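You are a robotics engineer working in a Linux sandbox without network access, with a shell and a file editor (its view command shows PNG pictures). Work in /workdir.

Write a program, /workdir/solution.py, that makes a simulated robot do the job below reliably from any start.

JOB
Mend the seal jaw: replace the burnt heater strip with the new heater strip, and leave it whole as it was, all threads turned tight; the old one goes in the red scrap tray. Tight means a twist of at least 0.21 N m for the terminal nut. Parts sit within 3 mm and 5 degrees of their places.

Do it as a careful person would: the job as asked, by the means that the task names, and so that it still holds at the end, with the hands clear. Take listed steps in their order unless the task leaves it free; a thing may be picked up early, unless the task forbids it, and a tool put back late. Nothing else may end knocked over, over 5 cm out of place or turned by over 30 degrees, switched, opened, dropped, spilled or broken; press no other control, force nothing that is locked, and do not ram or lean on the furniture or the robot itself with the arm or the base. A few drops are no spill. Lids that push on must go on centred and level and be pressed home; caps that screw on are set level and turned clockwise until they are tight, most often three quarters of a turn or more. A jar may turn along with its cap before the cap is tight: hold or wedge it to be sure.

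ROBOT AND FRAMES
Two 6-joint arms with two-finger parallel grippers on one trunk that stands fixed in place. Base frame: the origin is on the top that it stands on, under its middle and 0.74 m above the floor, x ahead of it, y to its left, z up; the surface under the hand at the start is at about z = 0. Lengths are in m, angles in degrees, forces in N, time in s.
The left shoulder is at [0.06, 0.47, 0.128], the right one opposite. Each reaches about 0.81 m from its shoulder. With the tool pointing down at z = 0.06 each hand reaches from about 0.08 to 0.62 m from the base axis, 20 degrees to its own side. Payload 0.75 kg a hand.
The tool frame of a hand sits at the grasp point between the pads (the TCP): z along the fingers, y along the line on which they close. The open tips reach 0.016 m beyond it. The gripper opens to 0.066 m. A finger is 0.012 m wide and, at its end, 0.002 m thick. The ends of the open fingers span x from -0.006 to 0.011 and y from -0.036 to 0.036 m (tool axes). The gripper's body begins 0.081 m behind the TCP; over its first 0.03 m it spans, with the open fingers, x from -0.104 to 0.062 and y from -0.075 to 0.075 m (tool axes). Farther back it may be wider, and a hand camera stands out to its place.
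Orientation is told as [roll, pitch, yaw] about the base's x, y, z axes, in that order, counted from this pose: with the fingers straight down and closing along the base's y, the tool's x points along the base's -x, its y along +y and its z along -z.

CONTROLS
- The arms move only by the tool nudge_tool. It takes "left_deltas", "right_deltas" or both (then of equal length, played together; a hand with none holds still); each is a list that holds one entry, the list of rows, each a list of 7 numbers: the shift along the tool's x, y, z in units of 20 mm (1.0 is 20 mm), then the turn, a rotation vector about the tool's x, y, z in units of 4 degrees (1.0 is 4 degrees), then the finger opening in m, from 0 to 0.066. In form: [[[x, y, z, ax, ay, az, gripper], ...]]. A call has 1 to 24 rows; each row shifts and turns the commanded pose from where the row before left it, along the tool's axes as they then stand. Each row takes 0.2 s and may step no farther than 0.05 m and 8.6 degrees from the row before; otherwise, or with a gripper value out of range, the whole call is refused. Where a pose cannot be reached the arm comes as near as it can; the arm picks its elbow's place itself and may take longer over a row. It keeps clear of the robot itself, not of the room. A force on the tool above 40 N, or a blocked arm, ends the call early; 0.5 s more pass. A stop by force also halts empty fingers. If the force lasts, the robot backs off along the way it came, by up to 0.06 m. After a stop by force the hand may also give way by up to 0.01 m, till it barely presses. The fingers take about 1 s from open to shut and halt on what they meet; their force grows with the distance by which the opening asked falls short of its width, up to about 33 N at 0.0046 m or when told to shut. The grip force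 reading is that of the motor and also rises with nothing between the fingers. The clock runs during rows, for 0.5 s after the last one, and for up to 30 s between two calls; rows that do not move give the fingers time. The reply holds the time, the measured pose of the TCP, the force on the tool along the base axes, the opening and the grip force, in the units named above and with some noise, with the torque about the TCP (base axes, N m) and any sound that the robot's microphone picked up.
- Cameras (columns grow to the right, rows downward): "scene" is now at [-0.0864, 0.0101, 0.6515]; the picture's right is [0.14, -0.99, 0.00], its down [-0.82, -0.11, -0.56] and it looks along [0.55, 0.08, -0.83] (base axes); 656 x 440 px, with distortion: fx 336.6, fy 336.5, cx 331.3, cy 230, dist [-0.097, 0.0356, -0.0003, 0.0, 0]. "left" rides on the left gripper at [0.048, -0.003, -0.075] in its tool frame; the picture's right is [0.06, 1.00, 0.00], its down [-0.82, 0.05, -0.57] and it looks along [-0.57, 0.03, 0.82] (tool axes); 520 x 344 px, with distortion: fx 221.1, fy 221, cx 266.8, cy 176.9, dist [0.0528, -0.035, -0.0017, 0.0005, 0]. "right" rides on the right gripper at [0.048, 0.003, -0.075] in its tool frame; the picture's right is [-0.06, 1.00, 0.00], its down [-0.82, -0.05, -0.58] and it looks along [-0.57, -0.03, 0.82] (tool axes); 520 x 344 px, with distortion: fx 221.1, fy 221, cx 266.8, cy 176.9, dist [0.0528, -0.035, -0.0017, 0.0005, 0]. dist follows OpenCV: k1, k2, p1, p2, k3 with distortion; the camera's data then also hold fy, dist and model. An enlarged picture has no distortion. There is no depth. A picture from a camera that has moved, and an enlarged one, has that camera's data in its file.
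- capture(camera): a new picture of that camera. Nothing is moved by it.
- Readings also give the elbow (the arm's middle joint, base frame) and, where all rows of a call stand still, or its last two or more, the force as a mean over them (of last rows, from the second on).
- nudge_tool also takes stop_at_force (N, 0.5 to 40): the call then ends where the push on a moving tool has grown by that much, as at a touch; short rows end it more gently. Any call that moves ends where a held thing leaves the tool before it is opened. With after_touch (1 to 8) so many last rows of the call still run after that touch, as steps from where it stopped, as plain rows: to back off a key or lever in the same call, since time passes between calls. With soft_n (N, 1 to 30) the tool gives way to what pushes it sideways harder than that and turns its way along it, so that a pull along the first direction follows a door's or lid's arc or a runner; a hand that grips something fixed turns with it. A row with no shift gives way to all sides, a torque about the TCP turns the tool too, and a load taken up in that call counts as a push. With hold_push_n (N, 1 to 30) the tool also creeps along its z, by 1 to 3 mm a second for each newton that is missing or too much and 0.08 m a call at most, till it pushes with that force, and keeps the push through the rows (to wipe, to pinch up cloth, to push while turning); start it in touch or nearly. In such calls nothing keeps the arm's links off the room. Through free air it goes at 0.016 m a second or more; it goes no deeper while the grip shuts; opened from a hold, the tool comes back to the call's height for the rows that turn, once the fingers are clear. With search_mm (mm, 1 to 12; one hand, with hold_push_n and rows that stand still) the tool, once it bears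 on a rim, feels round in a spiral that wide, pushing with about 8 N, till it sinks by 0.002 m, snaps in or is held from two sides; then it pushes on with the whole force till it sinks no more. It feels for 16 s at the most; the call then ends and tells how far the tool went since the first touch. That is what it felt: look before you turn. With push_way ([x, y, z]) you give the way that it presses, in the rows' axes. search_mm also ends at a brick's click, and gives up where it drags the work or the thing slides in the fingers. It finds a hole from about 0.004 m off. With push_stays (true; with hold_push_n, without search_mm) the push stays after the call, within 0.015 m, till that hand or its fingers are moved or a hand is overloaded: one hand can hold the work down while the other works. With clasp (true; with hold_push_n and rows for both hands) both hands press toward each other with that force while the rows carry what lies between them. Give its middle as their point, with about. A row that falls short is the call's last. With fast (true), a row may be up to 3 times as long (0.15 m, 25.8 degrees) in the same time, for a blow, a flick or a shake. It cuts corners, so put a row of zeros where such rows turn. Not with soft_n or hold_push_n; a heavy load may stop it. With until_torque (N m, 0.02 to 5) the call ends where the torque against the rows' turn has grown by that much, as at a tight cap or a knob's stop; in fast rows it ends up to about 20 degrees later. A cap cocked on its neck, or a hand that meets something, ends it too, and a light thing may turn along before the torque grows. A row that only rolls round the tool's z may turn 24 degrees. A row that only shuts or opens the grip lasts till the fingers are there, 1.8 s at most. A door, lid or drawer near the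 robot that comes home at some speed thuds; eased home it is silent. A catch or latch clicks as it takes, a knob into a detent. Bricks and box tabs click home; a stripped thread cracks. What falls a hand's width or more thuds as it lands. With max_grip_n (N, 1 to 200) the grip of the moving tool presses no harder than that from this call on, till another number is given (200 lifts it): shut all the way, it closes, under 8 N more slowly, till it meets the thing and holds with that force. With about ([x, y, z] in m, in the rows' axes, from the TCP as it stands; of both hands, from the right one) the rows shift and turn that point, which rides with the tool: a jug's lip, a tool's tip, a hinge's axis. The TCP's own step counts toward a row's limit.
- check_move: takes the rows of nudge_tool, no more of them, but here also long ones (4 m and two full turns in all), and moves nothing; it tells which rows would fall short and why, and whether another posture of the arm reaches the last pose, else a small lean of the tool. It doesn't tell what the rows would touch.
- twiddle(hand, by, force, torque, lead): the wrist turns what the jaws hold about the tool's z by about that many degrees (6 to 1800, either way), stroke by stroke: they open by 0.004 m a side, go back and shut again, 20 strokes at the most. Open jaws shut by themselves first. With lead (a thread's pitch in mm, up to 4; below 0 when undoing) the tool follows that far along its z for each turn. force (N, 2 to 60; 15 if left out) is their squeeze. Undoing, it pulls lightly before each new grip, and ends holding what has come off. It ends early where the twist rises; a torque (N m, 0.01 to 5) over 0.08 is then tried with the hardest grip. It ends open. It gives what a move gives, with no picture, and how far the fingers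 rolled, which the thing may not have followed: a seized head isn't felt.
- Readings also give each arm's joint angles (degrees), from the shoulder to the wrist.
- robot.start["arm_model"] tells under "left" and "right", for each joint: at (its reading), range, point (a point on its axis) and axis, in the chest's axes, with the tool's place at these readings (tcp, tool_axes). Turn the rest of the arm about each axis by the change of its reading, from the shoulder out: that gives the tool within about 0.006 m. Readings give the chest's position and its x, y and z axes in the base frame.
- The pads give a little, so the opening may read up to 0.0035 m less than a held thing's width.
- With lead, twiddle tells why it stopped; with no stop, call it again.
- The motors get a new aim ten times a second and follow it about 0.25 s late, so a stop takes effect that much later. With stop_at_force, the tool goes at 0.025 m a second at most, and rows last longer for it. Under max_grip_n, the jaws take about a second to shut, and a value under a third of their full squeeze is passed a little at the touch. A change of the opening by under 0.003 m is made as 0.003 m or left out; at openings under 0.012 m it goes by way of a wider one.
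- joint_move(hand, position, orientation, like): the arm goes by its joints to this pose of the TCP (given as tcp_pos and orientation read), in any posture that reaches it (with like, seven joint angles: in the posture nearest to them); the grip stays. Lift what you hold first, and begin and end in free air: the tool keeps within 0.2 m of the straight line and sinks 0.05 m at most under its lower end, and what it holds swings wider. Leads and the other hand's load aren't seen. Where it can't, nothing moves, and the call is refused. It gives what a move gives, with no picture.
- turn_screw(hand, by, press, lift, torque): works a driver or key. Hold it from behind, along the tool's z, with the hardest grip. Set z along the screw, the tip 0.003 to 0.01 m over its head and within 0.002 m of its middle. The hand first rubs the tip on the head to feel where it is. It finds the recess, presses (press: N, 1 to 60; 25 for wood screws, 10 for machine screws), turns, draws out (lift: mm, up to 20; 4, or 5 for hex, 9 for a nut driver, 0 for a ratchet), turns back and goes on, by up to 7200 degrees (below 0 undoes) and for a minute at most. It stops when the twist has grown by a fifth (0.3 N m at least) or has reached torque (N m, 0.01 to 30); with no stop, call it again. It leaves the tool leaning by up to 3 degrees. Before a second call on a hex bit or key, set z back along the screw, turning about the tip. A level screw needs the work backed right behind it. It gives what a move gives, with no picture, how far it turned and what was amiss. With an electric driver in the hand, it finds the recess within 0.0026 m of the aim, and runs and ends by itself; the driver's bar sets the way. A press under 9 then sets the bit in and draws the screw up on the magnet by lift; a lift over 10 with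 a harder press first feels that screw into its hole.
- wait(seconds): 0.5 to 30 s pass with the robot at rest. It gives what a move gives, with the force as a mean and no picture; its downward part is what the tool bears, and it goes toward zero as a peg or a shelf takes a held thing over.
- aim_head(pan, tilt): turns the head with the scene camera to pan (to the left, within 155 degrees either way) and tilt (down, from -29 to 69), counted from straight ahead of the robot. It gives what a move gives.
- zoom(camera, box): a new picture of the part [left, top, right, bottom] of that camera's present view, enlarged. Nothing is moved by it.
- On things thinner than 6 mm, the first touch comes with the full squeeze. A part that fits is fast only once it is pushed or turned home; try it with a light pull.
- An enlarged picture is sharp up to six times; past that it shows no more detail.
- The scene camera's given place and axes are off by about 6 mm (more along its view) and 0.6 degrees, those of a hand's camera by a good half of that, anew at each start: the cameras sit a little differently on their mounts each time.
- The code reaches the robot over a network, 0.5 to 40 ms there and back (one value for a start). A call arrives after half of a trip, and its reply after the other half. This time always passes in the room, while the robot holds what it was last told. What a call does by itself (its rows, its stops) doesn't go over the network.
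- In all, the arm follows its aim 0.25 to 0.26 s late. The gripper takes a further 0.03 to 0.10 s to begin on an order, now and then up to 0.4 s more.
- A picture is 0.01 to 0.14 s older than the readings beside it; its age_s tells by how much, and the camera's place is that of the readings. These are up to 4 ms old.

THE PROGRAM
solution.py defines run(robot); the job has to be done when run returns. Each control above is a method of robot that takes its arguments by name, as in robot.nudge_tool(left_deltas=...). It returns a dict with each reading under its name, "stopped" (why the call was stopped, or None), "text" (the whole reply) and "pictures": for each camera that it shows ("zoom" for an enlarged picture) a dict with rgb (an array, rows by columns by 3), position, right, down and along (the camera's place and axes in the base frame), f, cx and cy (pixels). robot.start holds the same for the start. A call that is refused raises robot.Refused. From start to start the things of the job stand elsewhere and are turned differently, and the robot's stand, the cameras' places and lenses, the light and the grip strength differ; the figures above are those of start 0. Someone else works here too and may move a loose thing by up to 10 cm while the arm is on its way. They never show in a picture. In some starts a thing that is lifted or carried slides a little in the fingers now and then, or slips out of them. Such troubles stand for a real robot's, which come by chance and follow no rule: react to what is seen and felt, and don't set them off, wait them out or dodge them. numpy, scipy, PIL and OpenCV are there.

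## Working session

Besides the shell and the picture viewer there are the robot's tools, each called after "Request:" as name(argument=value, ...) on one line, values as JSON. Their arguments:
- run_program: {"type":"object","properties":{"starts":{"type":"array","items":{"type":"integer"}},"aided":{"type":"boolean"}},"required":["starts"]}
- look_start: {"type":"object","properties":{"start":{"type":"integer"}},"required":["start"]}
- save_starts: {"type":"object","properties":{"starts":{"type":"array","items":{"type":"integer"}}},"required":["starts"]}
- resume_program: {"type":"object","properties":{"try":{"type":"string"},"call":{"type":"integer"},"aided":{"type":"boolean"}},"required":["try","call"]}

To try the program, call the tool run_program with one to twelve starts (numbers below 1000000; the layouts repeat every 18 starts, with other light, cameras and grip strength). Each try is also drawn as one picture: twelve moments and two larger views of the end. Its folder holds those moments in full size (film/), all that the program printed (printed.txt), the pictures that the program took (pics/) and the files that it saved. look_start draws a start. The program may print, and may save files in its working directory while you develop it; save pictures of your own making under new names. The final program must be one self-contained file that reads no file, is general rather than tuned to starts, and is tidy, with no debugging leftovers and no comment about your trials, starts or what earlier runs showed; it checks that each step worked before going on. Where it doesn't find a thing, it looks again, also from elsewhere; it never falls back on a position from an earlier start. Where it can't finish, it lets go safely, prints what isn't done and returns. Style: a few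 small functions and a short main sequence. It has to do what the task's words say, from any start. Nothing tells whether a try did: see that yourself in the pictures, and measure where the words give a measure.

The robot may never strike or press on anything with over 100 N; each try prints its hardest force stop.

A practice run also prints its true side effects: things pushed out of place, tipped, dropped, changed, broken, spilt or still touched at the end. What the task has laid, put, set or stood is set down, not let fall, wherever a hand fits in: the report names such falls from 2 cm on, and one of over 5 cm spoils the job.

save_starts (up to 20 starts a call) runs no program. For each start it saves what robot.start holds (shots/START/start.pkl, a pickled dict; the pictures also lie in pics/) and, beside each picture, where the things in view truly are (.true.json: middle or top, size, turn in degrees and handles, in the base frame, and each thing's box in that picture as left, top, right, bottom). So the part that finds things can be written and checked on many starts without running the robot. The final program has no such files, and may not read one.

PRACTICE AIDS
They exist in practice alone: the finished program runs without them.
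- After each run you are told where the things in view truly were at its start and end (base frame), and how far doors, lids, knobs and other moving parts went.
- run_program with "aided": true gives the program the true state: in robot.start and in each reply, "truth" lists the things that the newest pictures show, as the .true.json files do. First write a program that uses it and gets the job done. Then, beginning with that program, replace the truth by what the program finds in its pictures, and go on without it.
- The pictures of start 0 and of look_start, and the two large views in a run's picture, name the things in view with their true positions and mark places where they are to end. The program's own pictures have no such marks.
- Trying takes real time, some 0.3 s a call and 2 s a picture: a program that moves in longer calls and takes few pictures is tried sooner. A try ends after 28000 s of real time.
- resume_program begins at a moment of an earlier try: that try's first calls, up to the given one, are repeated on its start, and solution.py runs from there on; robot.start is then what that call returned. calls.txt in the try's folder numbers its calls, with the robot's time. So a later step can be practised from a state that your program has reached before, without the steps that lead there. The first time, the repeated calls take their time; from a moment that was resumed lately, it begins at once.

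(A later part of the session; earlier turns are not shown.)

```bash
cd /workdir; cat dev/arm.py dev/inject.py dev/devlog.py dev/e33.py dev/st.py
```

```text
# ---------------------------------------------------------------- an arm with its camera

DOWN = pose(turn=(0, 180, 0))
JOINTS, WRIST = [0, 1, 3, 4, 5, 6], (0, 0, -200)
DOUBT = spread(0.8, 0.7, 0.7, 2, 2, 3, 0.5, 0.5, 9, 9, 3, 1.2, 1.2, 0.6)


def rolled(T, by):
    """Hand poses from T on that turn the last joint, counterclockwise as seen from above, and pause."""
    n = int(abs(by) / 23.9) + 1
    return [T @ pose(turn=(0, 0, -by * min(k / n, 1))) for k in range(n + 2)]


class Trouble(Exception):
    """A step did not work."""


class Arm:
    """Moves in spite of joint friction, and learns from sightings how far its readings are off."""

    def __init__(self, robot, side):
        self.robot, self.side, self.sign = robot, side, 1 if side == "left" else -1
        model, chest = robot.start["arm_model"][side], np.array(robot.start["chest position"])
        self.rest, self.range = np.array(model["at"])[JOINTS], np.array(model["range"])[JOINTS]
        self.axes = unit(np.array(model["axis"])[JOINTS])
        self.points = (np.array(model["point"])[JOINTS] + chest) * 1000
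        self.zero = pose((np.array(model["tcp"]) + chest) * 1000)
        self.zero[:3, :3] = Rotation.from_matrix(np.array(model["tool_axes"]).T).as_matrix()
        self.lag = np.array([[-0.12, -2.0, -0.8, 0.0, -0.1, -0.18], [0.12, -0.4, 0.0, 0.28, 0.25, 0.18]])
        self.error, self.doubt, self.offset, self.lessons = np.zeros(14), DOUBT, np.zeros(3), {}
        self.note(robot.start)
        self.sent, self.grip = self.read, 66.0
        self.load, self.held = None, None
        self.lens = View(robot.start["pictures"][side])
        self.mount = inv(self.read) @ self.lens.told

    def chain(self, q):
        """The tool's pose at these joint angles, its Jacobian, and the weight on shoulder and elbow."""
        T, axes, points = np.eye(4), [], []
        for axis, point, angle in zip(self.axes, self.points, q - self.rest):
            axes.append(T[:3, :3] @ axis)
            points.append(carry(T, point))
            T = T @ pose(point, axis * angle) @ pose(-point)
        T = T @ self.zero
        J = np.c_[np.cross(axes, T[:3, 3] - points) * np.pi / 180, axes].T
        return T, J, J[2, 1:3] / 8

    def true(self, q):
        """The tool's true pose at these readings, and how it depends on the errors.

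        The errors are six joint offsets, two sags, a shift of the arm's foot and one of its tool.
        """
        load = self.chain(q)[2]
        T, J, _ = self.chain(q + self.error[:6] + np.r_[0, self.error[6:8] * load, 0, 0, 0])
        T = pose(self.error[8:11]) @ T @ pose(self.error[11:])
        return T, np.c_[J, J[:, 1:3] * load, np.eye(6, 3), np.eye(6, 3) @ T[:3, :3]]

    def solve(self, goal, q, model):
        """The joint angles near q at which the model gives this pose; None if there are none."""
        for _ in range(25):
            T, J = model(q)[:2]
            step = np.linalg.lstsq(J[:, :6], gap(T, goal), rcond=1e-6)[0]
            q = q + step * min(1, 15 / (abs(step).max() + 1e-9))
            if abs(step).max() < 0.005:
                return q
        return None

    def room(self, wrist):
        """The margin with which the wrist can be at these points: not stretched, folded or swung toward the mast."""
        out = wrist - self.offset - self.points[1]
        swing = out @ (0.975, 0.22 * self.sign, 0)
        return np.min([594 - norm(out, axis=-1), norm(out[..., :2], axis=-1) - 178, swing - 6], axis=0)

    @property
    def tool(self):
        return self.true(self.q)[0]

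    def note(self, reply):
        self.reply, self.opening = reply, reply[self.side + "_opening"] * 1000
        turn = Rotation.from_euler("xyz", reply[self.side + "_orientation"], degrees=True)
        self.read = pose(np.array(reply[self.side + "_tcp_pos"]) * 1000, turn.as_rotvec(degrees=True)) @ DOWN
        q = np.array(reply[self.side + "_joint angles"])[JOINTS]
        exact = self.solve(self.read, q, self.chain)
        self.q = q if exact is None else exact

    def send(self, aims, **options):
        """Commands poses and finger openings, one a row; tells whether all rows ran."""
        for k in range(0, len(aims), 24):
            rows = []
            for aim in aims[k:k + 24]:
                aim, self.grip = (self.sent, aim) if np.isscalar(aim) else (aim, self.grip)
                step, self.sent = inv(self.sent) @ aim, aim
                rows.append(np.r_[step[:3, 3] / 20, turn_of(step) / 4, self.grip / 1000].round(7).tolist())
            self.note(self.robot.nudge_tool(**{self.side + "_deltas": [rows]}, **options))
            stopped = self.reply["stopped"] or "out of reach" in self.reply["text"]
            if stopped:
                DEBUG_STOP(self)
                self.regain()
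            if self.load:
                self.load.last_held = self.tool @ self.held
            if self.load and self.grip == 0 and self.opening < 0.7 * self.load.span(inv(self.held)) and not self.load.tipped:
                part, self.load = self.load, None
                part.place, part.seated = None, False
                raise Trouble(f"the {part.name} is not in the fingers")
            if stopped:
                return False
        return True

    def aim(self, q, way=0.0):
        """The pose to command so that the joints, moving that way (-1 to 1 each), come to rest at q."""
        lag = self.lag * [1, 0.3 + 0.7 * abs(self.chain(q)[2][0]), 1, 1, 1, 1]
        return self.chain(q + lag.mean(0) + way * (lag[1] - lag[0]) / 2)[0]

    def regain(self):
        """After a move that the robot ended by itself, takes up a known pose, if need be farther from the trunk."""
        for away in (0, 20, 40):
            self.sent = shifted(self.aim(self.q), (away, 0, away))
            angles = Rotation.from_matrix((self.sent @ DOWN)[:3, :3]).as_euler("xyz", degrees=True)
            try:
                return self.note(self.robot.joint_move(hand=self.side, position=(self.sent[:3, 3] / 1000).tolist(),
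                                                       orientation=angles.tolist(), like=self.reply[self.side + "_joint angles"]))
            except self.robot.Refused:
                note("regain refused", away)
                self.sent = self.read

    def line(self, start, goal, step, ease):
        """Poses along a straight line, turning the way that keeps the last joint in its range."""
        shift = goal[:3, 3] - start[:3, 3]
        yaw = np.diff([(yaw_of(T) + 60 * self.sign + 180) % 360 for T in (start, goal)])[0]
        lean = gap(pose(turn=(0, 0, yaw)) @ start, goal)[3:]
        n = int(max(norm(shift) / step, (abs(yaw) + norm(lean)) / 6.5)) + 1
        parts = list(np.arange(1, n) / n) + [1 - 0.3 / n] * ease + [1]
        self.drift(norm(shift) / 100 + abs(yaw) / 90)
        return [shifted(shifted(start, np.r_[shift, 0, 0, yaw] * k), np.r_[0, 0, 0, lean] * k) for k in parts]

    def move(self, *goals, step=30, free=True, push=0):
        """Goes straight through true poses, each joint told to lead by its friction; returns what is missing."""
        q, aims = self.q, []
        bend = np.r_[0, -0.105 * push * self.chain(q)[2], 0, 0, 0]
        for start, goal in zip((self.tool,) + goals, goals):
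            first = q
            for via in self.line(start, goal, step, goal is goals[-1]):
                before, q = q, self.solve(via, q, self.true)
                if q is None:
                    raise Trouble("a place is out of reach")
                way = np.tanh((q - before) / (norm(q - before) + 1e-9) * norm(q - first) / 0.06)
                aims.append(self.aim(q + bend, way))
        if not self.send(aims + aims[-1:] + [self.aim(q + bend)]):
            raise Trouble(f"the {self.side} arm was stopped on its way")
        if free:
            short = 0.25 * np.clip(q - self.q, -0.6, 0.6) * (abs(way) > 0.8)
            self.lag = self.lag + short * np.where([way < 0, way > 0], 1, 0.4)
        return gap(self.tool, goals[-1])

    def drift(self, amount):
        """The errors are less well known after the posture has changed."""
        self.doubt = self.doubt + spread(*[0.2] * 6, *[0] * 5, 0.3, 0.3, 0.1) * amount

    def settle(self, goal, within=0.7):
        for _ in range(4):
            miss = gap(self.tool, goal)
            if norm(miss[:2]) < within and abs(miss[2]) < 1.5 * within and norm(miss[3:]) < within:
                break
            self.move(goal)

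    def picture(self, box=None):
        reply = self.robot.zoom(camera=self.side, box=box) if box else self.robot.capture(camera=self.side)
        return View(next(iter(reply["pictures"].values())))

    def pictures(self, *points):
        """The hand camera's whole view, and enlarged ones round those of the points that it shows."""
        views, size = [self.picture()], np.array(self.lens.rgb.shape[1::-1])
        for point in carry(inv(self.tool @ self.mount), points):
            if self.lens.shows(point, 12):
                half = np.clip(45 * self.lens.f[0] / norm(point), 45, 110) * np.array([1.2, 0.8])
                middle = np.clip(self.lens.pixels(point), half, size - half)
                views.append(self.picture(np.r_[middle - half, middle + half].astype(int).tolist()))
        return views

    def calibrate(self):
        """Finds where the camera sits on the hand from where it sees the fingertips."""
        views = [self.picture(), self.picture([150, 90, 380, 242])]
        hand = inv(self.mount)
        x, share, _ = fit(views, [(fingers(self.opening, "finger"), hand)], [], hand, spread(3, 3, 3, 0.3, 0.3, 0.3))
        note("calibrate", self.side, x, share)
        if share > 0.7:
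            self.mount = inv(hand @ pose(x[:3], x[3:]))
        return share > 0.7

    def match(self, views, sought, others, pivot, doubt):
        """Fits things, given in the base frame, to pictures of the hand's camera."""
        to_camera = inv(self.tool @ self.mount)
        others = others + [(fingers(self.opening), self.tool)]
        seen = [[(shape, to_camera @ T) for shape, T in group] for group in (sought, others)]
        x, share, left = fit(views, *seen, to_camera @ pivot, doubt)
        DEBUG(self, "fit", views, seen, to_camera @ pivot, x, share, left)
        return x, share, left

    def sight(self, views, sought, others, near, loose=np.zeros((6, 6)), least=SEEN):
        """Corrects the arm's errors by a look at things whose own place has the doubt loose.

        Returns the motion that corrects their place, or None if they are not seen there.
        """
        tool, H = self.true(self.q)
        H = np.block([[np.eye(3), np.cross(near - tool[:3, 3], np.eye(3)).T * -np.pi / 180],
                      [np.zeros((3, 3)), np.eye(3)]]) @ -H
        doubt = H @ self.doubt @ H.T + loose + spread(0.2, 0.2, 0.3, 0.3, 0.3, 0.1)
        x, share, left = self.match(views, sought, others, pose(near), doubt)
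        if share < least:
            return None
        gain, own = self.doubt @ H.T @ inv(doubt), loose @ inv(doubt) @ x
        self.error = self.error + gain @ x
        self.doubt = self.doubt - gain @ (doubt - left) @ gain.T
        self.offset = carry(self.tool, WRIST) - carry(self.read, WRIST)
        return pose(near + own[:3], own[3:]) @ pose(-near)

_send,_run=Arm.send,run
DROP=dict(rng=None,left=None,count={})
def send(self,aims,**o):
    part=self.load
    if not part or part.seated or self.grip!=0 or o:
        if not part and o.get('max_grip_n') is None: pass
        return _send(self,aims,**o)
    if DROP.get('held') is not DROP.get('take'):
        DROP['held']=DROP['take']; rng=DROP['rng']; n=DROP['count'][part.name]=DROP['count'].get(part.name,0)
        DROP['left']=(rng.uniform(8,65) if rng.random()<0.6 else rng.uniform(65,330)) if rng.random()<CHANCE/(1+n) else 1e9
    last=self.sent
    for k,aim in enumerate(aims):
        if np.isscalar(aim): break
        DROP['left']-=norm(aim[:3,3]-last[:3,3]); last=aim
        if DROP['left']<0:
            DROP['left']=1e9; DROP['count'][part.name]+=1
            _send(self,aims[:k+1]); was=self.tool@self.held
            self.load=None; _send(self,[part.width+5,self.sent,self.sent]); self.load=part
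            self.picture(); SPY.capture(camera='scene')
            note('DROP',SPY.calls,part.name,'at',was[:3,3].round(),'now',truth(part.name.split()[0 if 'strip' in part.name else -1]))
            return _send(self,[0])
    return _send(self,aims,**o)
Arm.send=send
_take=take
def take(*a):
    DROP['take']=object(); return _take(*a)
CHANCE=0.5
def run(robot):
    DROP['rng']=np.random.default_rng(int(abs(robot.start['left_tcp_pos'][0]+robot.start['left_ft_force'][1])*1e5)); _run(robot)
import pickle, time, os
LOG=[]; COST={}; PRINT=False
def DEBUG(arm,tag,views,seen,pivot,x,share,left):
    M=pivot@pose(x[:3],x[3:])@inv(pivot)
    names='+'.join(NAMES.get(id(s),'?') for s,T in seen[0])[:24]
    k=SPY.calls
    note(f'  [{k}] t={SPY.time} {names} share {share:.2f} x',x,'sd',np.sqrt(np.diag(left)))
    LOG.append(dict(tag=tag,call=k,side=arm and arm.side,views=[dict(v.__dict__,rgb=v.rgb.astype(np.uint8),tones=None) for v in views],
        seen=[[(NAMES.get(id(s),'?'),T) for s,T in g] for g in seen],M=M,pivot=pivot,x=x,share=share,left=left,
        q=arm and arm.q,mount=arm and arm.mount,tool=arm and arm.tool,opening=arm and arm.opening))
    sheet([overlay(v,[(s,M@T) for s,T in seen[0]],seen[1],1,f'{k} {names} {share:.2f}') for v in views],f'fit{k:04d}_{len(LOG)%10}.jpg',len(views))
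def note(*a):
    with open('notes.txt','a') as f: print(*a,file=f)
def DEBUG_STOP(arm):
    note('!!',SPY.calls,said(arm.reply))
    if arm.load and 'left the tool' in arm.reply['text']:
        was=arm.tool@arm.held; arm.picture(); SPY.wait(seconds=1); arm.picture(); SPY.capture(camera='scene')
        note('SLIP',arm.load.name,'from',arm.load.place[:3,3],'at',was[:3,3],'now',truth(arm.load.name.split()[-1]))
MOVES=[]
def DEBUG_MOVE(arm,q0,before,q,cmd,free): MOVES.append(dict(call=SPY.calls,side=arm.side,q0=q0,before=before,goal=q,cmd=cmd,got=arm.q,free=free,load=arm.load and arm.load.name))
def dump(**kw):
    pickle.dump(dict(log=LOG,moves=MOVES,**kw),open('log.pkl','wb'))
    print('cost',{k:(v[0],round(v[1]),round(v[2])) for k,v in COST.items()},'real',round(time.time()-SPY.t0))
def truth(*names):
    return [(t['name'],t['centre'],t['yaw'],t['tilt']) for t in SPY.truth or [] if any(n in t['name'] for n in names) and 'centre' in t]
def said(r): return [l for l in r['text'].split('\n') if not l.startswith(('left_','right_','chest','head'))]
NAMES={id(v):k for k,v in globals().items() if k.isupper() and isinstance(v,list) and v and isinstance(v[0],Solid)}
class Spy:
    def setup(self,robot):
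        self.robot=robot; self.start=robot.start; self.Refused=robot.Refused; self.calls=0; self.time=robot.start.get('time',0); self.truth=robot.start.get('truth'); self.t0=time.time()
        return self
    def __getattr__(self,name):
        f=getattr(self.__dict__['robot'],name)
        def g(**kw):
            t=time.time(); r=f(**kw); self.calls+=1
            c=COST.setdefault(name,[0,0,0]); c[0]+=1; c[1]+=time.time()-t; c[2]+=r.get('time',self.time)-self.time
            self.time=r.get('time',self.time); self.truth=r.get('truth') or self.truth
            return r
        return g
SPY=Spy()
def checkpoint(bench,label):
    """Saves the program's state so that a later run can go on from this call."""
    st=dict(calls=SPY.calls,label=label,arms=[{k:v for k,v in a.__dict__.items() if k not in('robot','lens','reply','load')} for a in bench.arms], loads=[a.load and a.load.name for a in bench.arms],
            lens=[a.lens.__dict__ for a in bench.arms],
            things={n:{k:v for k,v in t.__dict__.items() if k in('place','seated','undone','fast','last_held','searches')} for n,t in ((t.name,t) for t in bench.things)},clutter=bench.clutter,head=bench.head)
    pickle.dump(st,open(f'state{SPY.calls}.pkl','wb')); note('==',SPY.calls,f't={SPY.time}',label,truth(label.split()[-1])); print('==',SPY.calls,f't={SPY.time}',label) if PRINT else 0
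def restore(path):
    st=pickle.load(open(path,'rb')); SPY.calls=st['calls']; arms=[]
    for d,l in zip(st['arms'],st['lens']):
        a=Arm.__new__(Arm); a.__dict__.update(d); a.robot=SPY; a.reply=SPY.start; a.lens=View.__new__(View); a.lens.__dict__.update(l); arms.append(a)
    bench=Bench.__new__(Bench); A=globals()['Arm']; it=iter(arms); globals()['Arm']=lambda r,s: next(it); bench.__init__(SPY); globals()['Arm']=A
    bench.T=T={t.name:t for t in bench.things}; bench.clutter=st['clutter']; bench.head=st.get('head',pose())
    for n,d in st['things'].items():
        if d.pop('taken',False): d['last_held']=d['place']
        T[n].__dict__.update(d)
    for a,n in zip(arms,st.get('loads',[None,None])): a.load=n and T[n]
    return bench
def DEBUG_END(): dump()
def restore_mid(path,call,robot):
    """State from an earlier checkpoint, with the arms as the resumed call left them."""
    bench=restore(path); SPY.calls=call
    for a in bench.arms: a.note(robot.start); a.regain(); a.grip=max(a.opening,0)
    return bench
def show(*keep):
    print("".join(l[:170].rstrip('\n')+'\n' for l in open("notes.txt") if not l.startswith("  [") or any(k in l for k in keep))); dump()
def run(robot):
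    robot=SPY.setup(robot); bench=restore_mid(STATE,CALL,robot); T=bench.T; part=T[PART]
    part.place,part.seated,part.last_held=None,False,pose(LAST)
    try:
        clear_hands(bench); survey(bench)
        print(persist(bench,take_off,part))
        print(persist(bench,lambda b,p: lay_down(b,fetch(b,p,b.seat(p))),part))
    finally: show()
STATE,CALL,PART,LAST='/workdir/runs/057_start255/state162.pkl',195,'frame',(193,-100,90)
```

```bash
cd /workdir; cat dev/head.py dev/geo.py dev/shapes.py dev/parts.py dev/vision.py dev/dbg.py
```

```text
"""Replaces the heater strip of the seal jaw.

Things are found by fitting their shapes to the head's and the hands' pictures. The jaw is taken apart onto
free spots of the table, the burnt strip goes into the scrap tray, and the stack is rebuilt on the new strip.
Lengths are in mm and angles in degrees, except where the robot is spoken to.
"""
from contextlib import suppress
from itertools import product

import cv2
import numpy as np
from scipy.spatial import ConvexHull
from scipy.spatial.transform import Rotation

inv, norm = np.linalg.inv, np.linalg.norm

# ---------------------------------------------------------------- poses (4 x 4, in mm)


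def pose(at=(0, 0, 0), turn=(0, 0, 0)):
    """The pose with this origin and this rotation vector (degrees)."""
    T = np.eye(4)
    T[:3, :3] = Rotation.from_rotvec(np.array(turn, float), degrees=True).as_matrix()
    T[:3, 3] = at
    return T


def turn_of(T):
    return Rotation.from_matrix(T[:3, :3]).as_rotvec(degrees=True)


def yaw_of(T):
    return np.degrees(np.arctan2(-T[0, 1], T[1, 1]))


def carry(T, points):
    return np.asarray(points) @ T[:3, :3].T + T[:3, 3]


def unit(v):
    return v / (np.linalg.norm(v, axis=-1, keepdims=True) + 1e-12)


def gap(A, B):
    """Shift and turn, in base axes, that take pose A to pose B."""
    return np.r_[B[:3, 3] - A[:3, 3], turn_of(B @ inv(A))]


def shifted(T, by):
    """Pose T shifted in base axes and, with six numbers, turned about its own origin."""
    return pose(T[:3, 3] + by[:3], by[3:] if len(by) > 3 else (0, 0, 0)) @ pose(-T[:3, 3]) @ T


def raised(T, by):
    return pose((0, 0, by)) @ T


def flat(T):
    return pose(T[:3, 3], (0, 0, yaw_of(T)))


def spread(*sigmas):
    return np.diag(np.array(sigmas, float) ** 2)


# ---------------------------------------------------------------- shapes of the things

PAINTS = dict(table=(140, 150, 138), plate=(62, 66, 76), body=(135, 135, 135), rubber=(145, 62, 50),
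              frame=(52, 51, 53), shade=(16, 16, 16), cloth=(185, 140, 85),
              brass=(160, 122, 28), hole=(50, 36, 10), ceramic=(205, 200, 185), dim=(118, 114, 104), steel=(165, 165, 170),
              mica=(235, 222, 190), soot=(58, 54, 50), tarnish=(66, 50, 26),
              tray=(170, 45, 45), finger=(30, 30, 30), unknown=(1, 1, 1))
PAINT = {name: k for k, name in enumerate(PAINTS)}


class Solid:
    """A convex piece of one colour: its bounding planes and points along its edges."""

    def __init__(self, corners, paint):
        corners = np.array(corners, float)
        self.paint = PAINT[paint]
        planes = ConvexHull(corners).equations
        self.planes = planes[np.unique(planes.round(4) + 0.0, axis=0, return_index=True)[1]]
        on = (abs(corners @ self.planes[:, :3].T + self.planes[:, 3]) < 1e-3).astype(int)
        points, ways = [], []
        for a, b in zip(*np.nonzero(np.triu(on @ on.T >= 2, 1))):
            n = int(np.ceil(norm(corners[b] - corners[a]) / 2))
            points += [corners[a] + (corners[b] - corners[a]) * (k + 0.5) / n for k in range(n)]
            ways += [(corners[b] - corners[a]) / n] * n
        self.points, self.ways = np.array(points), np.array(ways)


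def box(x, y, z, paint):
    """A box; x and y are half sizes or (from, to)."""
    x, y = [(-v, v) if np.isscalar(v) else v for v in (x, y)]
    return Solid([(a, b, c) for a in x for b in y for c in z], paint)


def disc(radius, z, paint, y=0, top=None):
    """An upright cylinder, or a cone that narrows to the radius top."""
    turns = np.arange(24) * np.pi / 12
    return Solid([(r * np.cos(a), y + r * np.sin(a), h) for a in turns
                  for r, h in zip((radius, top or radius), z)], paint)


def edge_points(shape):
    return np.vstack([solid.points for solid in shape])


def points_of(things):
    """The edge points of things given as (shape, pose)."""
    return np.vstack([carry(T, edge_points(shape)) for shape, T in things])
def fingers(opening, paint="unknown"):
    tip = [(x, y, 16) for x in (-1, 9) for y in (0, 1.4)] + [(x, y, -30) for x in (-17.7, 18.5) for y in (4.7, 21)]
    root = [(x, y, z) for x, z in ((-20, -22), (22, -22), (-30, -60), (26, -60)) for y in (4, 60)]
    if paint == "unknown":
        tip = [(x + np.sign(x - 4), y + (1 if y in (1.4, 21) else -0.7), z + 1) for x, y, z in tip]
    return [Solid([(x, side * (opening / 2 + y), z) for x, y, z in corners], colour)
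            for side in (-1, 1) for corners, colour in ((tip, paint), (root, "unknown"))]


def strip(middle, ends, underside):
    return [box(7, 86, (underside, 3.7), middle)] + [solid for y in (-100, 100) for solid in (
        box(11, (y - 14, y + 14), (0, 10), ends), disc(3.6, (9, 10.02), "hole", y))]


BASE = [box(35, 135, (0, 5.7), "plate"), box(11.9, 157, (0, 6), "plate"),
        box(23, 125, (5.7, 31.6), "body"), box(22, 124, (31.6, 36), "rubber")]
BASE += [solid for y in (-1, 1) for solid in (disc(4.7, (6, 9), "steel", 147 * y), disc(3, (36, 72.6), "steel", 100 * y))]
STRIP, BURNT = strip("mica", "brass", 3), strip("soot", "tarnish", 0)
COVER = [box(17.93, 83.7, (0, 9.8), "cloth"), box(9.9, 83.6, (9.8, 20.7), "cloth"), box(11.2, 82, (9, 9.9), "unknown")]
FRAME = [box(x, 85, (0, 8), "frame") for x in ((-22, -11), (11, 22))]
FRAME += [solid for y in (-1, 1) for solid in (box(22, (85 * y, 122 * y), (0, 8), "frame"), disc(3.8, (7, 8.02), "shade", 100 * y))]
BUSH = [disc(9, (0, 12), "ceramic"), disc(3.6, (-0.02, 12.02), "hole")]
BUSH_FROM_AFAR = [disc(9, (0, 11.9), "dim"), disc(9, (11.8, 12), "ceramic"), BUSH[1]]
NUT = [disc(8.7, (0, 5), "brass"), disc(15, (5, 15), "brass"), disc(3.3, (14, 15.02), "hole")]
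TRAY = [box(53, 138, (0, 4), "tray")] + [box(x, 138, (0, 30), "tray") for x in ((-53, -50), (50, 53))]
TRAY += [box(53, y, (0, 30), "tray") for y in ((-138, -135), (135, 138))]
# ---------------------------------------------------------------- fitting shapes to pictures

def tones(rgb):
    """Brightness and two hues, on a logarithmic scale so that steps do not depend on the light."""
    mix = np.array([[0.35, 0.55, 0.1], [1.3, -1.3, 0], [0.5, 0.5, -1]], np.float32)
    return np.log(np.asarray(rgb, np.float32) + 14) @ mix.T


GAMMA, BLOOM, PLAY = 2.2, 0.1, 0.45
SEEN, CLEAR, SURE = 0.58, 0.74, 0.8
TONES = tones(list(PAINTS.values()))


class View:
    """A picture with its lens."""

    def __init__(self, picture):
        self.rgb = np.asarray(picture["rgb"], np.float32)
        self.f = np.array([picture["f"], picture.get("fy", picture["f"])])
        self.centre = np.array([picture["cx"], picture["cy"]])
        self.dist = np.array(picture.get("dist", np.zeros(5)), float)
        self.told = pose(np.array(picture["position"]) * 1000)
        axes = np.array([picture["right"], picture["down"], picture["along"]]).T
        self.told[:3, :3] = Rotation.from_matrix(axes).as_matrix()
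        self.tones = tones(self.rgb)

    def pixels(self, points):
        """Where points given in the camera's axes appear."""
        x, y = (points[..., :2] / np.maximum(points[..., 2:], 1)).T
        k1, k2, p1, p2, k3 = self.dist
        r = np.minimum(x * x + y * y, 2.0)
        scale = 1 + r * (k1 + r * (k2 + r * k3))
        bent = [x * scale + 2 * p1 * x * y + p2 * (r + 2 * x * x),
                y * scale + 2 * p2 * x * y + p1 * (r + 2 * y * y)]
        return np.array(bent).T * self.f + self.centre

    def rays(self, pixels):
        lens = np.array([[self.f[0], 0, self.centre[0]], [0, self.f[1], self.centre[1]], [0, 0, 1]])
        flat = cv2.undistortPoints(np.array(pixels, float).reshape(-1, 1, 2), lens, self.dist)[:, 0]
        return np.c_[flat, np.ones(len(flat))]

    def shows(self, points, margin=4):
        at = self.pixels(points)
        inside = (at > margin).all(-1) & (at < np.array(self.rgb.shape[1::-1]) - 1 - margin).all(-1)
        return inside & (points[..., 2] > 20) & (norm(points[..., :2], axis=-1) < 1.1 * points[..., 2])


def sample(image, at):
    at = np.ascontiguousarray(at, np.float32)
    return cv2.remap(image, at, None, cv2.INTER_LINEAR, borderMode=cv2.BORDER_REPLICATE)


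def cast(rays, things):
    """Depth and paint of what each ray from the camera meets first; things are (shape, pose)."""
    depth, paint = np.full(len(rays), 1e4), np.full(len(rays), PAINT["table"])
    for shape, T in things:
        back = inv(T)
        local = (rays @ back[:3, :3].T).astype(np.float32)
        for solid in shape:
            normals = solid.planes[:, :3].astype(np.float32)
            rate = normals @ local.T + np.float32(1e-9)
            t = -(normals @ back[:3, 3] + solid.planes[:, 3]).astype(np.float32)[:, None] / rate
            enter, leave = np.where(rate < 0, t, -1e9).max(0), np.where(rate > 0, t, 1e9).min(0)
            hit = (enter < leave) & (enter > 0) & (enter < depth)
            depth[hit], paint[hit] = enter[hit], solid.paint
    return depth, paint


def outline(view, sought, others):
    """The visible colour edges of the sought things: points, directions across them, steps of tone, weights.

    A fourth number of each step tells how far any other step will do, as with shiny or shaded things.
    """
    points = points_of(sought)
    ways = np.vstack([s.ways @ T[:3, :3].T for shape, T in sought for s in shape])
    keep = view.shows(points)
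    points, ways = points[keep], ways[keep]
    along = view.pixels(points + ways / 2) - view.pixels(points - ways / 2)
    aside = unit(np.cross(points, ways)) * points[:, 2:] / view.f[0]
    across = unit(along[:, ::-1] * [1, -1])
    across *= np.sign(((view.pixels(points + aside) - view.pixels(points)) * across).sum(1))[:, None]
    rays = np.vstack([points + aside * k for k in (0.15, -0.15, 2, -2)])
    depth, paint = (v.reshape(4, -1) for v in cast(unit(rays), sought + others))
    keep = (paint[0] != paint[1]) & (paint[0] == paint[2]) & (paint[1] == paint[3])
    keep &= (abs(depth[:2].min(0) - norm(points, axis=1)) < 1.5) & (paint != PAINT["unknown"]).all(0)
    step = TONES[paint[0]] - TONES[paint[1]]
    shiny, pale = ((paint[:2] == PAINT[name]).any(0) & (paint[:2] != PAINT["hole"]).all(0) for name in ("brass", "ceramic"))
    step[shiny, 0] *= 0.4
    keep &= norm(step, axis=1) > 0.3
    weight = np.minimum(norm(along, axis=1), 6) / 4
    return points[keep], across[keep], np.c_[step, 0.6 * (shiny | pale)][keep], weight[keep]


def slopes(view, points, pivot):
    """How the points move in the picture with a shift (mm) and a turn (degrees) of the pivot."""
    local, here = carry(inv(pivot), points), view.pixels(points)
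    moves = [pivot @ pose(d[:3], d[3:]) for d in np.eye(6) * 0.01]
    return here, np.stack([view.pixels(carry(M, local)) - here for M in moves], -1) / 0.01


def agreement(seen, step):
    """0 to 1: how well the steps of tone in a picture agree with the expected ones."""
    rise = np.maximum((seen * unit(step[..., :3])).sum(-1), step[..., 3] * (norm(seen, axis=-1) - 0.05))
    return np.tanh(np.maximum(rise, 0) / (0.45 * np.minimum(norm(step[..., :3], axis=-1), 1)))


def search(view, sought, others, pivot, doubt):
    """Coarse search for the motion of the pivot that lays the outline on the picture."""
    rng = np.random.default_rng(0)
    points, across, step, weight = outline(view, sought, others)
    if len(points) < 12:
        return np.zeros(6)
    pick = rng.choice(len(points), 200, p=weight / weight.sum())
    here, slope = slopes(view, points[pick], pivot)
    root = np.linalg.cholesky(doubt)
    slope, tries = slope @ root, rng.normal(size=(3000, 6))
    reach = np.sqrt((slope ** 2).sum((1, 2)).mean())
    for k in range(7):
        blur = max(reach * 0.25 * 0.62 ** k, 1.2)
        at = here + (tries @ slope.reshape(-1, 6).T).reshape(len(tries), -1, 2)
        image, aside = cv2.GaussianBlur(view.tones, (0, 0), blur * 0.6), across[pick] * blur * 1.2
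        score = agreement(sample(image, at + aside) - sample(image, at - aside), step[pick]).mean(1)
        score -= 0.004 * (tries ** 2).sum(1)
        best = tries[np.argsort(-score)[:60]]
        noise = rng.multivariate_normal(np.zeros(6), np.cov(best.T) * 0.5, 1200)
        tries = np.vstack([best, best[rng.integers(0, 60, 1200) * rng.integers(0, 2, 1200)] + noise])
    return root @ best[0]


def edge_offsets(view, here, across, step, reach):
    """How far across each outline point the picture's own edge lies, and how clear it is."""
    t = np.arange(-reach - 1, reach + 1.01, 0.5)
    along = across[:, ::-1] * [1, -1]
    at = here[:, None] + across[:, None] * t[:, None]
    rgb = sum(sample(view.rgb, at + along[:, None] * k) for k in (-1.5, -0.5, 0.5, 1.5)) / 4
    t = t[2:-2]
    clear = agreement(tones(rgb[:, 4:]) - tones(rgb[:, :-4]), step[:, None])
    light = (rgb / 255) ** GAMMA
    slope = norm(light[:, 4:] - light[:, :-4], axis=-1)
    peak = np.zeros_like(clear, bool)
    peak[:, 1:-1] = (slope[:, 1:-1] >= slope[:, 2:]) & (slope[:, 1:-1] > slope[:, :-2])
    score = peak * clear * slope ** 0.3 * np.exp(-0.5 * (t / reach) ** 2)
    k, n = np.clip(score.argmax(1), 1, len(t) - 2), np.arange(len(here))
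    a, b, c = slope[n, k - 1], slope[n, k], slope[n, k + 1]
    between = 0.25 * np.clip((a - c) / np.minimum(a - 2 * b + c, -1e-9), -1, 1)
    return t[k] + between - BLOOM * np.tanh(3 * step[:, 0]), (peak * clear)[n, k]


def fit(views, sought, others, pivot, doubt, coarse=True):
    """Moves the sought things as one until their outline lies on the pictures of one camera pose.

    All poses are in the camera's axes; doubt is the covariance of the pivot's shift and turn.
    Returns that shift and turn, the share of the outline that was found, and the doubt that is left.
    """
    x = search(views[0], sought, others, pivot, doubt) if coarse else np.zeros(6)
    for reach in (6, 4, 3, 2.5):
        moved, rows = pivot @ pose(x[:3], x[3:]), [np.zeros((0, 9))]
        now = [(shape, moved @ inv(pivot) @ T) for shape, T in sought]
        for view in views:
            points, across, step, weight = outline(view, now, others)
            if len(points):
                here, slope = slopes(view, points, moved)
                grain = max(1, PLAY * view.f[0] / np.median(points[:, 2]))
                off, clear = edge_offsets(view, here, across, step, reach * grain)
                rows.append(np.c_[np.einsum("ni,nij->nj", across, slope) / grain, off / grain, clear, weight])
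        rows = np.vstack(rows)
        if len(rows) < 12:
            return np.zeros(6), 0.0, doubt
        A, (off, clear, weight), dx = rows[:, :6], rows[:, 6:].T, np.zeros(6)
        for _ in range(6):
            w = 0.5 * weight * clear / (1 + ((off - A @ dx) / (reach / 3.5)) ** 2) ** 2
            left = inv(A.T * w @ A + inv(doubt))
            dx = left @ (A.T @ (w * off) - inv(doubt) @ x)
        step = pose(x[:3], x[3:]) @ pose(dx[:3], dx[3:])
        x = np.r_[step[:3, 3], turn_of(step)]
    found, telling = (abs(off - A @ dx) < 1.5) & (clear > 0.3), A[:, :2] ** 2 + 0.005 * (A[:, :2] ** 2).mean()
    each_way = min(np.average(found, weights=weight * w) for w in telling.T)
    return x, min(np.average(found, weights=weight), 1.5 * each_way), left


def ground(half_x, half_y, z, step):
    """A level grid of points round the origin."""
    x, y = np.meshgrid(*[np.arange(-(h // step), h // step + 1) * step for h in (half_x, half_y)], indexing="ij")
    return np.dstack([x, y, x * 0 + z])


def top_view(view, points, others):
    """The picture's tones at a grid of points; not a number out of view and where the other things appear."""
    flat, image = points.reshape(-1, 3), view.tones.copy()
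    for corners in [view.pixels(carry(T, solid.points)) for shape, T in others for solid in shape]:
        cv2.fillConvexPoly(image, cv2.convexHull(corners.astype(np.int32)), (np.nan,) * 3)
    image = sample(image, view.pixels(flat).reshape(*points.shape[:2], 2))
    image[~view.shows(flat).reshape(points.shape[:2])] = np.nan
    return image


def ridges(image, blur):
    """Steps of tone down the rows and along the columns, with strong ones counting no more than clear ones."""
    known, smooth = (cv2.GaussianBlur(v.astype(np.float32), (0, 0), blur) for v in (np.isfinite(image), np.nan_to_num(image)))
    steps = np.array(np.gradient(smooth / np.maximum(known, 0.01), axis=(0, 1))) * (known > 0.9)
    return steps / np.sqrt(0.05 ** 2 + (steps ** 2).sum((0, 3), keepdims=True))


def scan(view, sought, others, middle, reach, yaws):
    """Level poses round the middle pose at which the picture looks most like the sought things, best first."""
    size = abs(points_of(sought)).max(0) * (1, 1, 0.7) + (10, 10, 0)
    wide, blur = reach + norm(size[:2]), 0.8 + norm(size[:2]) / 200
    top, found = top_view(view, carry(middle, ground(wide, wide, size[2], 2)), others), []
    for yaw in yaws:
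        turned, patch = middle @ pose(turn=(0, 0, yaw)), ground(*size, 2)
        paints = cast(unit(carry(turned, patch).reshape(-1, 3)), [(shape, turned @ T) for shape, T in sought])[1]
        model = ridges(TONES[paints].reshape(patch.shape), blur)
        spin = cv2.getRotationMatrix2D((len(top) // 2,) * 2, -yaw, 1)
        image = ridges(cv2.warpAffine(top, spin, top.shape[:2], borderValue=(np.nan,) * 3), blur)
        score = sum(cv2.matchTemplate(a, b, cv2.TM_CCORR) for a, b in zip(image, model)) / (model ** 2).sum()
        for _ in range(4 if len(yaws) > 1 else 8):
            k = np.array(np.unravel_index(score.argmax(), score.shape))
            found.append((score.max(), turned @ pose((*(2 * k + 1 - score.shape), 0))))
            cv2.circle(score, (int(k[1]), int(k[0])), 12, 0, -1)
    found = [T for _, T in sorted(found, key=lambda pair: -pair[0])]
    return [T for k, T in enumerate(found) if all(norm(T[:3, 3] - U[:3, 3]) > 20 for U in found[:k])]
def overlay(view, sought, others, scale=2, extra=None):
    im=cv2.resize(view.rgb.astype(np.uint8),None,fx=scale,fy=scale,interpolation=cv2.INTER_CUBIC)
    points, across, step, weight = outline(view, sought, others)
    if len(points):
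        here=view.pixels(points); g=max(1,PLAY*view.f[0]/np.median(points[:,2])); off,clear=edge_offsets(view,here,across,step,2.5*g)
        for p,o,c in zip(here,off,clear):
            col=(0,255,0) if abs(o)<1.5*g and c>0.3 else (255,0,255)
            q=(p+0.5)*scale-0.5
            cv2.circle(im,(int(round(q[0]*8)),int(round(q[1]*8))),8,col,-1,cv2.LINE_AA,3)
    if extra: cv2.putText(im,extra,(4,18),0,0.6,(255,255,0),2)
    return im
def sheet(ims,out,cols=3):
    h=max(i.shape[0] for i in ims); w=max(i.shape[1] for i in ims)
    W=np.zeros((h*((len(ims)+cols-1)//cols),w*cols,3),np.uint8)
    for k,i in enumerate(ims): W[h*(k//cols):h*(k//cols)+i.shape[0],w*(k%cols):w*(k%cols)+i.shape[1]]=i
    cv2.imwrite(out,W[:,:,::-1])
np.set_printoptions(precision=2,suppress=True,linewidth=200)
def loadpic(path):
    import json
    d=json.load(open(path.replace('.png','.json'))); d['rgb']=cv2.imread(path)[:,:,::-1].copy(); return d
```

```bash
cd /workdir; ls -d runs/05[6-9]*; grep -v "^  \[" runs/059_start255/notes.txt | cut -c1-220 | head -60
```

```text
runs/056_start198
runs/057_start246
runs/057_start247
runs/057_start248
runs/057_start249
runs/057_start250
runs/057_start251
runs/057_start252
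runs/057_start253
runs/057_start254
runs/057_start255
runs/057_start256
runs/057_start257
runs/058_start255
runs/059_start255
spot frame 0.28 (array([253.29, 191.62,  22.21]), np.float64(-1.266754129645419), np.float64(2.220446049250313e-16))
spot frame 0.33 (array([273.43, 188.45,   4.42]), np.float64(-0.8947114997139465), np.float64(0.9999999999999999))
spot frame 0.14 (array([281.95, 178.14,  25.96]), np.float64(179.02354896588625), np.float64(2.220446049250313e-16))
found on jaw [-10.02   2.19  18.07  -0.37 -63.03  -0.01] 0.6234640962236331
pluck 7.2 [ 0.4  26.97 -0.42] [('clamp frame', [0.189, -0.099, 0.067], -90.0, 62)]
down frame [ 340.99 -125.     22.  ] -0.0 [-1.56  1.32 -0.78 -0.   -0.14  0.29] 7.2 [3.6, 4.6, 4.2]
TROUBLE 256 the frame lay on its side
== 266 t=418.5 take_off frame [('clamp frame', [0.351, -0.131, 0.022], -90.0, 90)]
toppled [('clamp frame', [0.371, -0.133, 0.081], -89.0, 69)]
TROUBLE 280 the frame lay on its side
spot frame 0.22 (array([ 376.94, -477.93,    0.06]), np.float64(-89.82734873298433), np.float64(1.0))
spot frame 0.25 (array([289.09, 550.29,  21.9 ]), np.float64(89.19054937138789), np.float64(2.220446049250313e-16))
spot frame 0.24 (array([ 397.1 , -492.23,   21.68]), np.float64(-90.01901405008462), np.float64(2.220446049250313e-16))
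spot frame 0.36 (array([386.61,  65.45,  21.87]), np.float64(2.1931770467116074), np.float64(2.2204460492503128e-16))
spot frame 0.25 (array([420.69, -56.06,  22.26]), np.float64(96.44861456655435), np.float64(2.220446049250313e-16))
spot frame 0.52 (array([285.41, -87.98,  21.72]), np.float64(-90.794046522011), np.float64(2.220446049250313e-16))
spot frame 0.33 (array([367.69, -89.88,  22.52]), np.float64(-90.82268812752066), np.float64(2.2204460492503128e-16))
TROUBLE 349 the frame is lost
spot frame 0.89 (array([ 348.82, -123.78,    0.75]), np.float64(-89.05036838529254), np.float64(1.0))
fetch frame right [ 0. -0. 90.]
TROUBLE 368 the frame is not where it was
spot frame 0.81 (array([ 348.44, -123.92,    1.53]), np.float64(-89.13587126836417), np.float64(1.0))
fetch frame right [ 0. -0. 90.]
shut frame 42.9 [ 0.44  0.   16.41] [-0.19  0.01  0.1 ]
lift [-0.63  0.32  2.53  0.36 -0.34  0.03] 42.9
down frame [ 345. -125.    0.] -0.0 [ 0.18  1.49  2.47  0.4  -0.42  0.14] 42.9 [2.8, 1.4, -1.3]
TROUBLE 406 the frame is not seen where it was laid
spot frame 0.96 (array([ 335.45, -120.91,   -1.41]), np.float64(-1.7570493793244772), np.float64(0.9999999999999999))
fetch frame right [ 0. -0. 90.]
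shut frame 43.3 [ 0.15  0.   17.13] [-0.38  0.31 -0.08]
lift [ 0.87 -0.88  3.9   0.3  -0.42 -0.28] 43.3
down frame [ 345. -125.    0.] -0.0 [ 1.02  0.47 -1.37 -0.05 -0.14 -0.11] 42.9 [-6.5, -8.6, 0.6]
== 444 t=671.5 <lambda> frame [('clamp frame', [0.336, -0.131, 0.004], -89.0, 0)]
```

View /workdir/runs/059_start255/film.png

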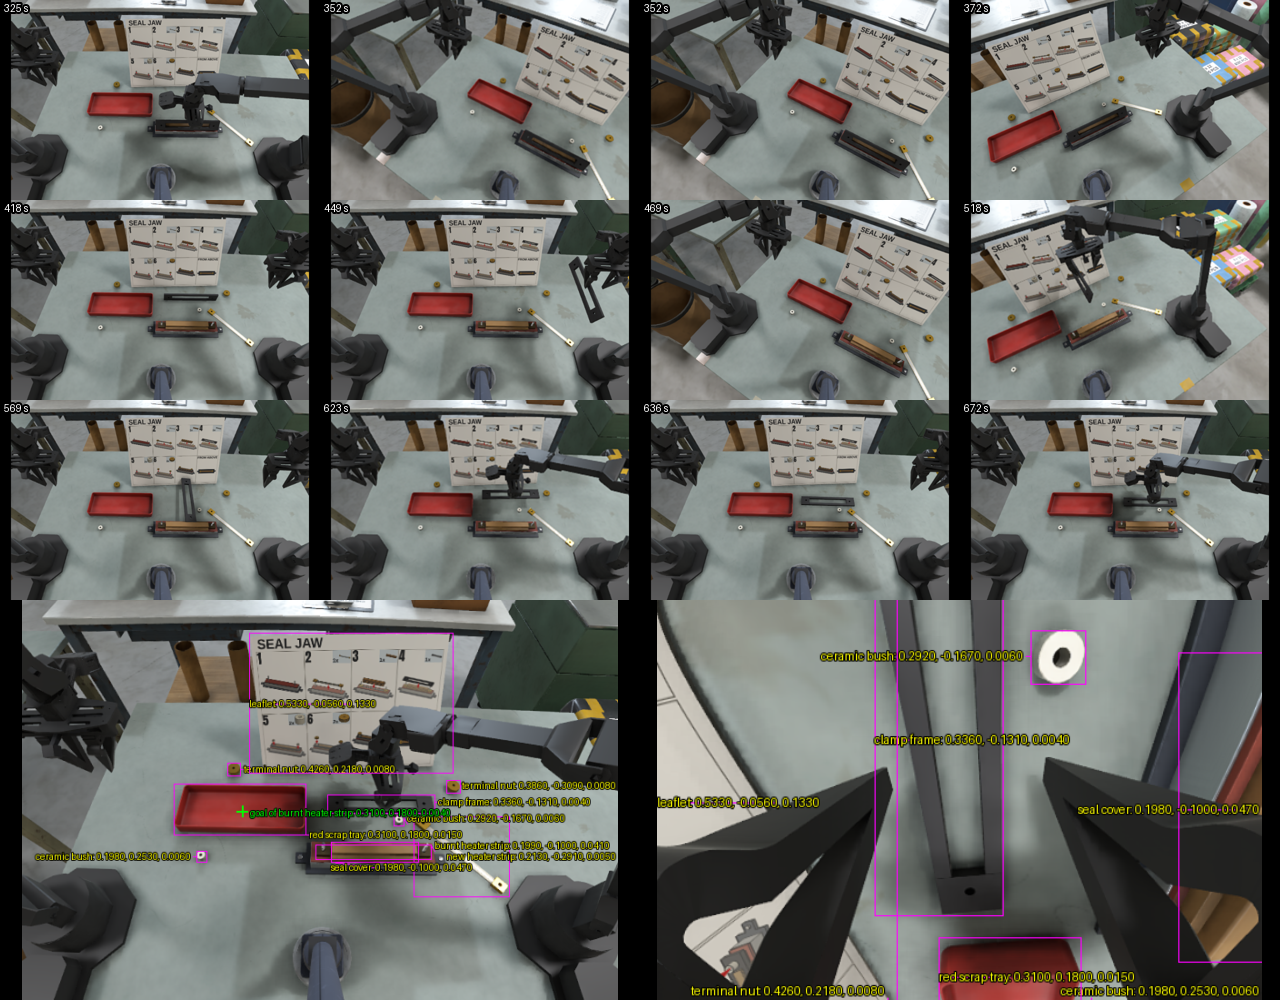

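```bash
cd /workdir/runs/059_start255; ls | grep fit | head -30 | tr '\n' ' '; awk '/^== 266/,/TROUBLE 280/' notes.txt | cut -c1-200; sed -n 60,95p calls.txt | cut -c1-200
```

```text
fit0202_1.jpg fit0203_2.jpg fit0204_3.jpg fit0205_4.jpg fit0206_5.jpg fit0207_6.jpg fit0208_7.jpg fit0209_8.jpg fit0210_9.jpg fit0211_0.jpg fit0212_1.jpg fit0213_2.jpg fit0214_3.jpg fit0215_4.jpg fit0216_5.jpg fit0217_6.jpg fit0220_7.jpg fit0221_8.jpg fit0222_9.jpg fit0223_0.jpg fit0224_1.jpg fit0225_2.jpg fit0226_3.jpg fit0227_4.jpg fit0228_5.jpg fit0229_6.jpg fit0230_7.jpg fit0233_8.jpg fit0234_9.jpg fit0235_0.jpg == 266 t=418.5 take_off frame [('clamp frame', [0.351, -0.131, 0.022], -90.0, 90)]
  [270] t=426.2 FRAME share 0.82 x [-1.96 -2.25 -0.07  0.02 -0.06 -0.29] sd [1.34 3.21 0.57 0.07 1.49 1.07]
  [270] t=426.2 FRAME share 0.83 x [-1.93  2.26  0.11  0.02 -0.    0.27] sd [1.33 3.21 0.57 0.07 1.49 1.07]
  [273] t=426.2 FRAME share 0.83 x [-0.22 -2.83  2.21 -0.44 -0.12 -0.02] sd [0.67 3.42 1.44 1.13 1.74 0.07]
toppled [('clamp frame', [0.371, -0.133, 0.081], -89.0, 69)]
TROUBLE 280 the frame lay on its side
60 124.3 s nudge_tool
61 125.6 s nudge_tool
62 127.9 s nudge_tool
63 129.3 s nudge_tool
64 134.3 s nudge_tool
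65 134.3 s capture
66 134.4 s zoom
67 137.1 s nudge_tool
68 138.0 s nudge_tool
69 139.5 s nudge_tool
70 139.5 s capture
71 139.5 s zoom
72 144.5 s nudge_tool
73 144.5 s capture
74 144.5 s zoom
75 147.2 s nudge_tool
76 147.2 s capture
77 147.3 s zoom
78 150.1 s nudge_tool
79 151.4 s nudge_tool
80 152.7 s nudge_tool
81 154.0 s nudge_tool
82 155.4 s nudge_tool
83 156.5 s nudge_tool
84 158.2 s nudge_tool
85 162.1 s nudge_tool
86 162.1 s capture
87 162.1 s zoom
88 164.9 s nudge_tool
89 165.8 s nudge_tool
90 167.3 s nudge_tool
91 167.3 s capture
92 167.4 s zoom
93 172.4 s nudge_tool
94 176.4 s nudge_tool
95 176.4 s capture
```

```bash
cd /workdir/runs/059_start255; ls | grep -E "fit02[6-9]"; ls film | head -20; ls pics | sed -n 1,200p | tr '\n' ' ' | cut -c1-1500
```

```text
fit0260_7.jpg
fit0261_8.jpg
fit0262_9.jpg
fit0263_0.jpg
fit0264_1.jpg
fit0265_2.jpg
fit0266_3.jpg
fit0270_4.jpg
fit0270_5.jpg
fit0273_6.jpg
fit0284_7.jpg
fit0285_8.jpg
fit0286_9.jpg
fit0287_0.jpg
fit0288_1.jpg
fit0289_2.jpg
fit0290_3.jpg
fit0291_4.jpg
fit0292_5.jpg
fit0293_6.jpg
fit0294_7.jpg
fit0295_8.jpg
fit0296_9.jpg
fit0297_0.jpg
fit0298_1.jpg
fit0299_2.jpg
00_325s.png
01_352s.png
02_352s.png
03_372s.png
04_418s.png
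05_449s.png
06_469s.png
07_518s.png
08_569s.png
09_623s.png
10_636s.png
11_672s.png
241_scene.json 241_scene.png 242_zoom.json 242_zoom.png 243_zoom.json 243_zoom.png 244_zoom.json 244_zoom.png 245_zoom.json 245_zoom.png 246_zoom.json 246_zoom.png 247_zoom.json 247_zoom.png 248_zoom.json 248_zoom.png 249_zoom.json 249_zoom.png 250_zoom.json 250_zoom.png 251_zoom.json 251_zoom.png 252_zoom.json 252_zoom.png 253_zoom.json 253_zoom.png 254_zoom.json 254_zoom.png 255_zoom.json 255_zoom.png 256_zoom.json 256_zoom.png 257_zoom.json 257_zoom.png 260_scene.json 260_scene.png 261_zoom.json 261_zoom.png 262_zoom.json 262_zoom.png 263_zoom.json 263_zoom.png 264_zoom.json 264_zoom.png 265_zoom.json 265_zoom.png 266_zoom.json 266_zoom.png 267_zoom.json 267_zoom.png 268_zoom.json 268_zoom.png 269_zoom.json 269_zoom.png 270_zoom.json 270_zoom.png 271_zoom.json 271_zoom.png 274_scene.json 274_scene.png 275_zoom.json 275_zoom.png 276_zoom.json 276_zoom.png 277_zoom.json 277_zoom.png 278_zoom.json 278_zoom.png 279_zoom.json 279_zoom.png 280_zoom.json 280_zoom.png 281_zoom.json 281_zoom.png 283_right.json 283_right.png 284_zoom.json 284_zoom.png 285_zoom.json 285_zoom.png 291_right.json 291_right.png 292_zoom.json 292_zoom.png 293_zoom.json 293_zoom.png 297_right.json 297_right.png 298_zoom.json 298_zoom.png 299_zoom.json 299_zoom.png 302_scene.json 302_scene.png 303_zoom.json 303_zoom.png 304_zoom.json 304_zoom.png 305_zoom.json 305_zoom.png 306_zoom.json 306_zoom.png 307_zoom.json 307_zoom.png 308_zoom.json 308_zoom.png 309_zoom.json 309_zoom.png 311_right.json 311_right.png
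```

View /workdir/runs/059_start255/fit0273_6.jpg

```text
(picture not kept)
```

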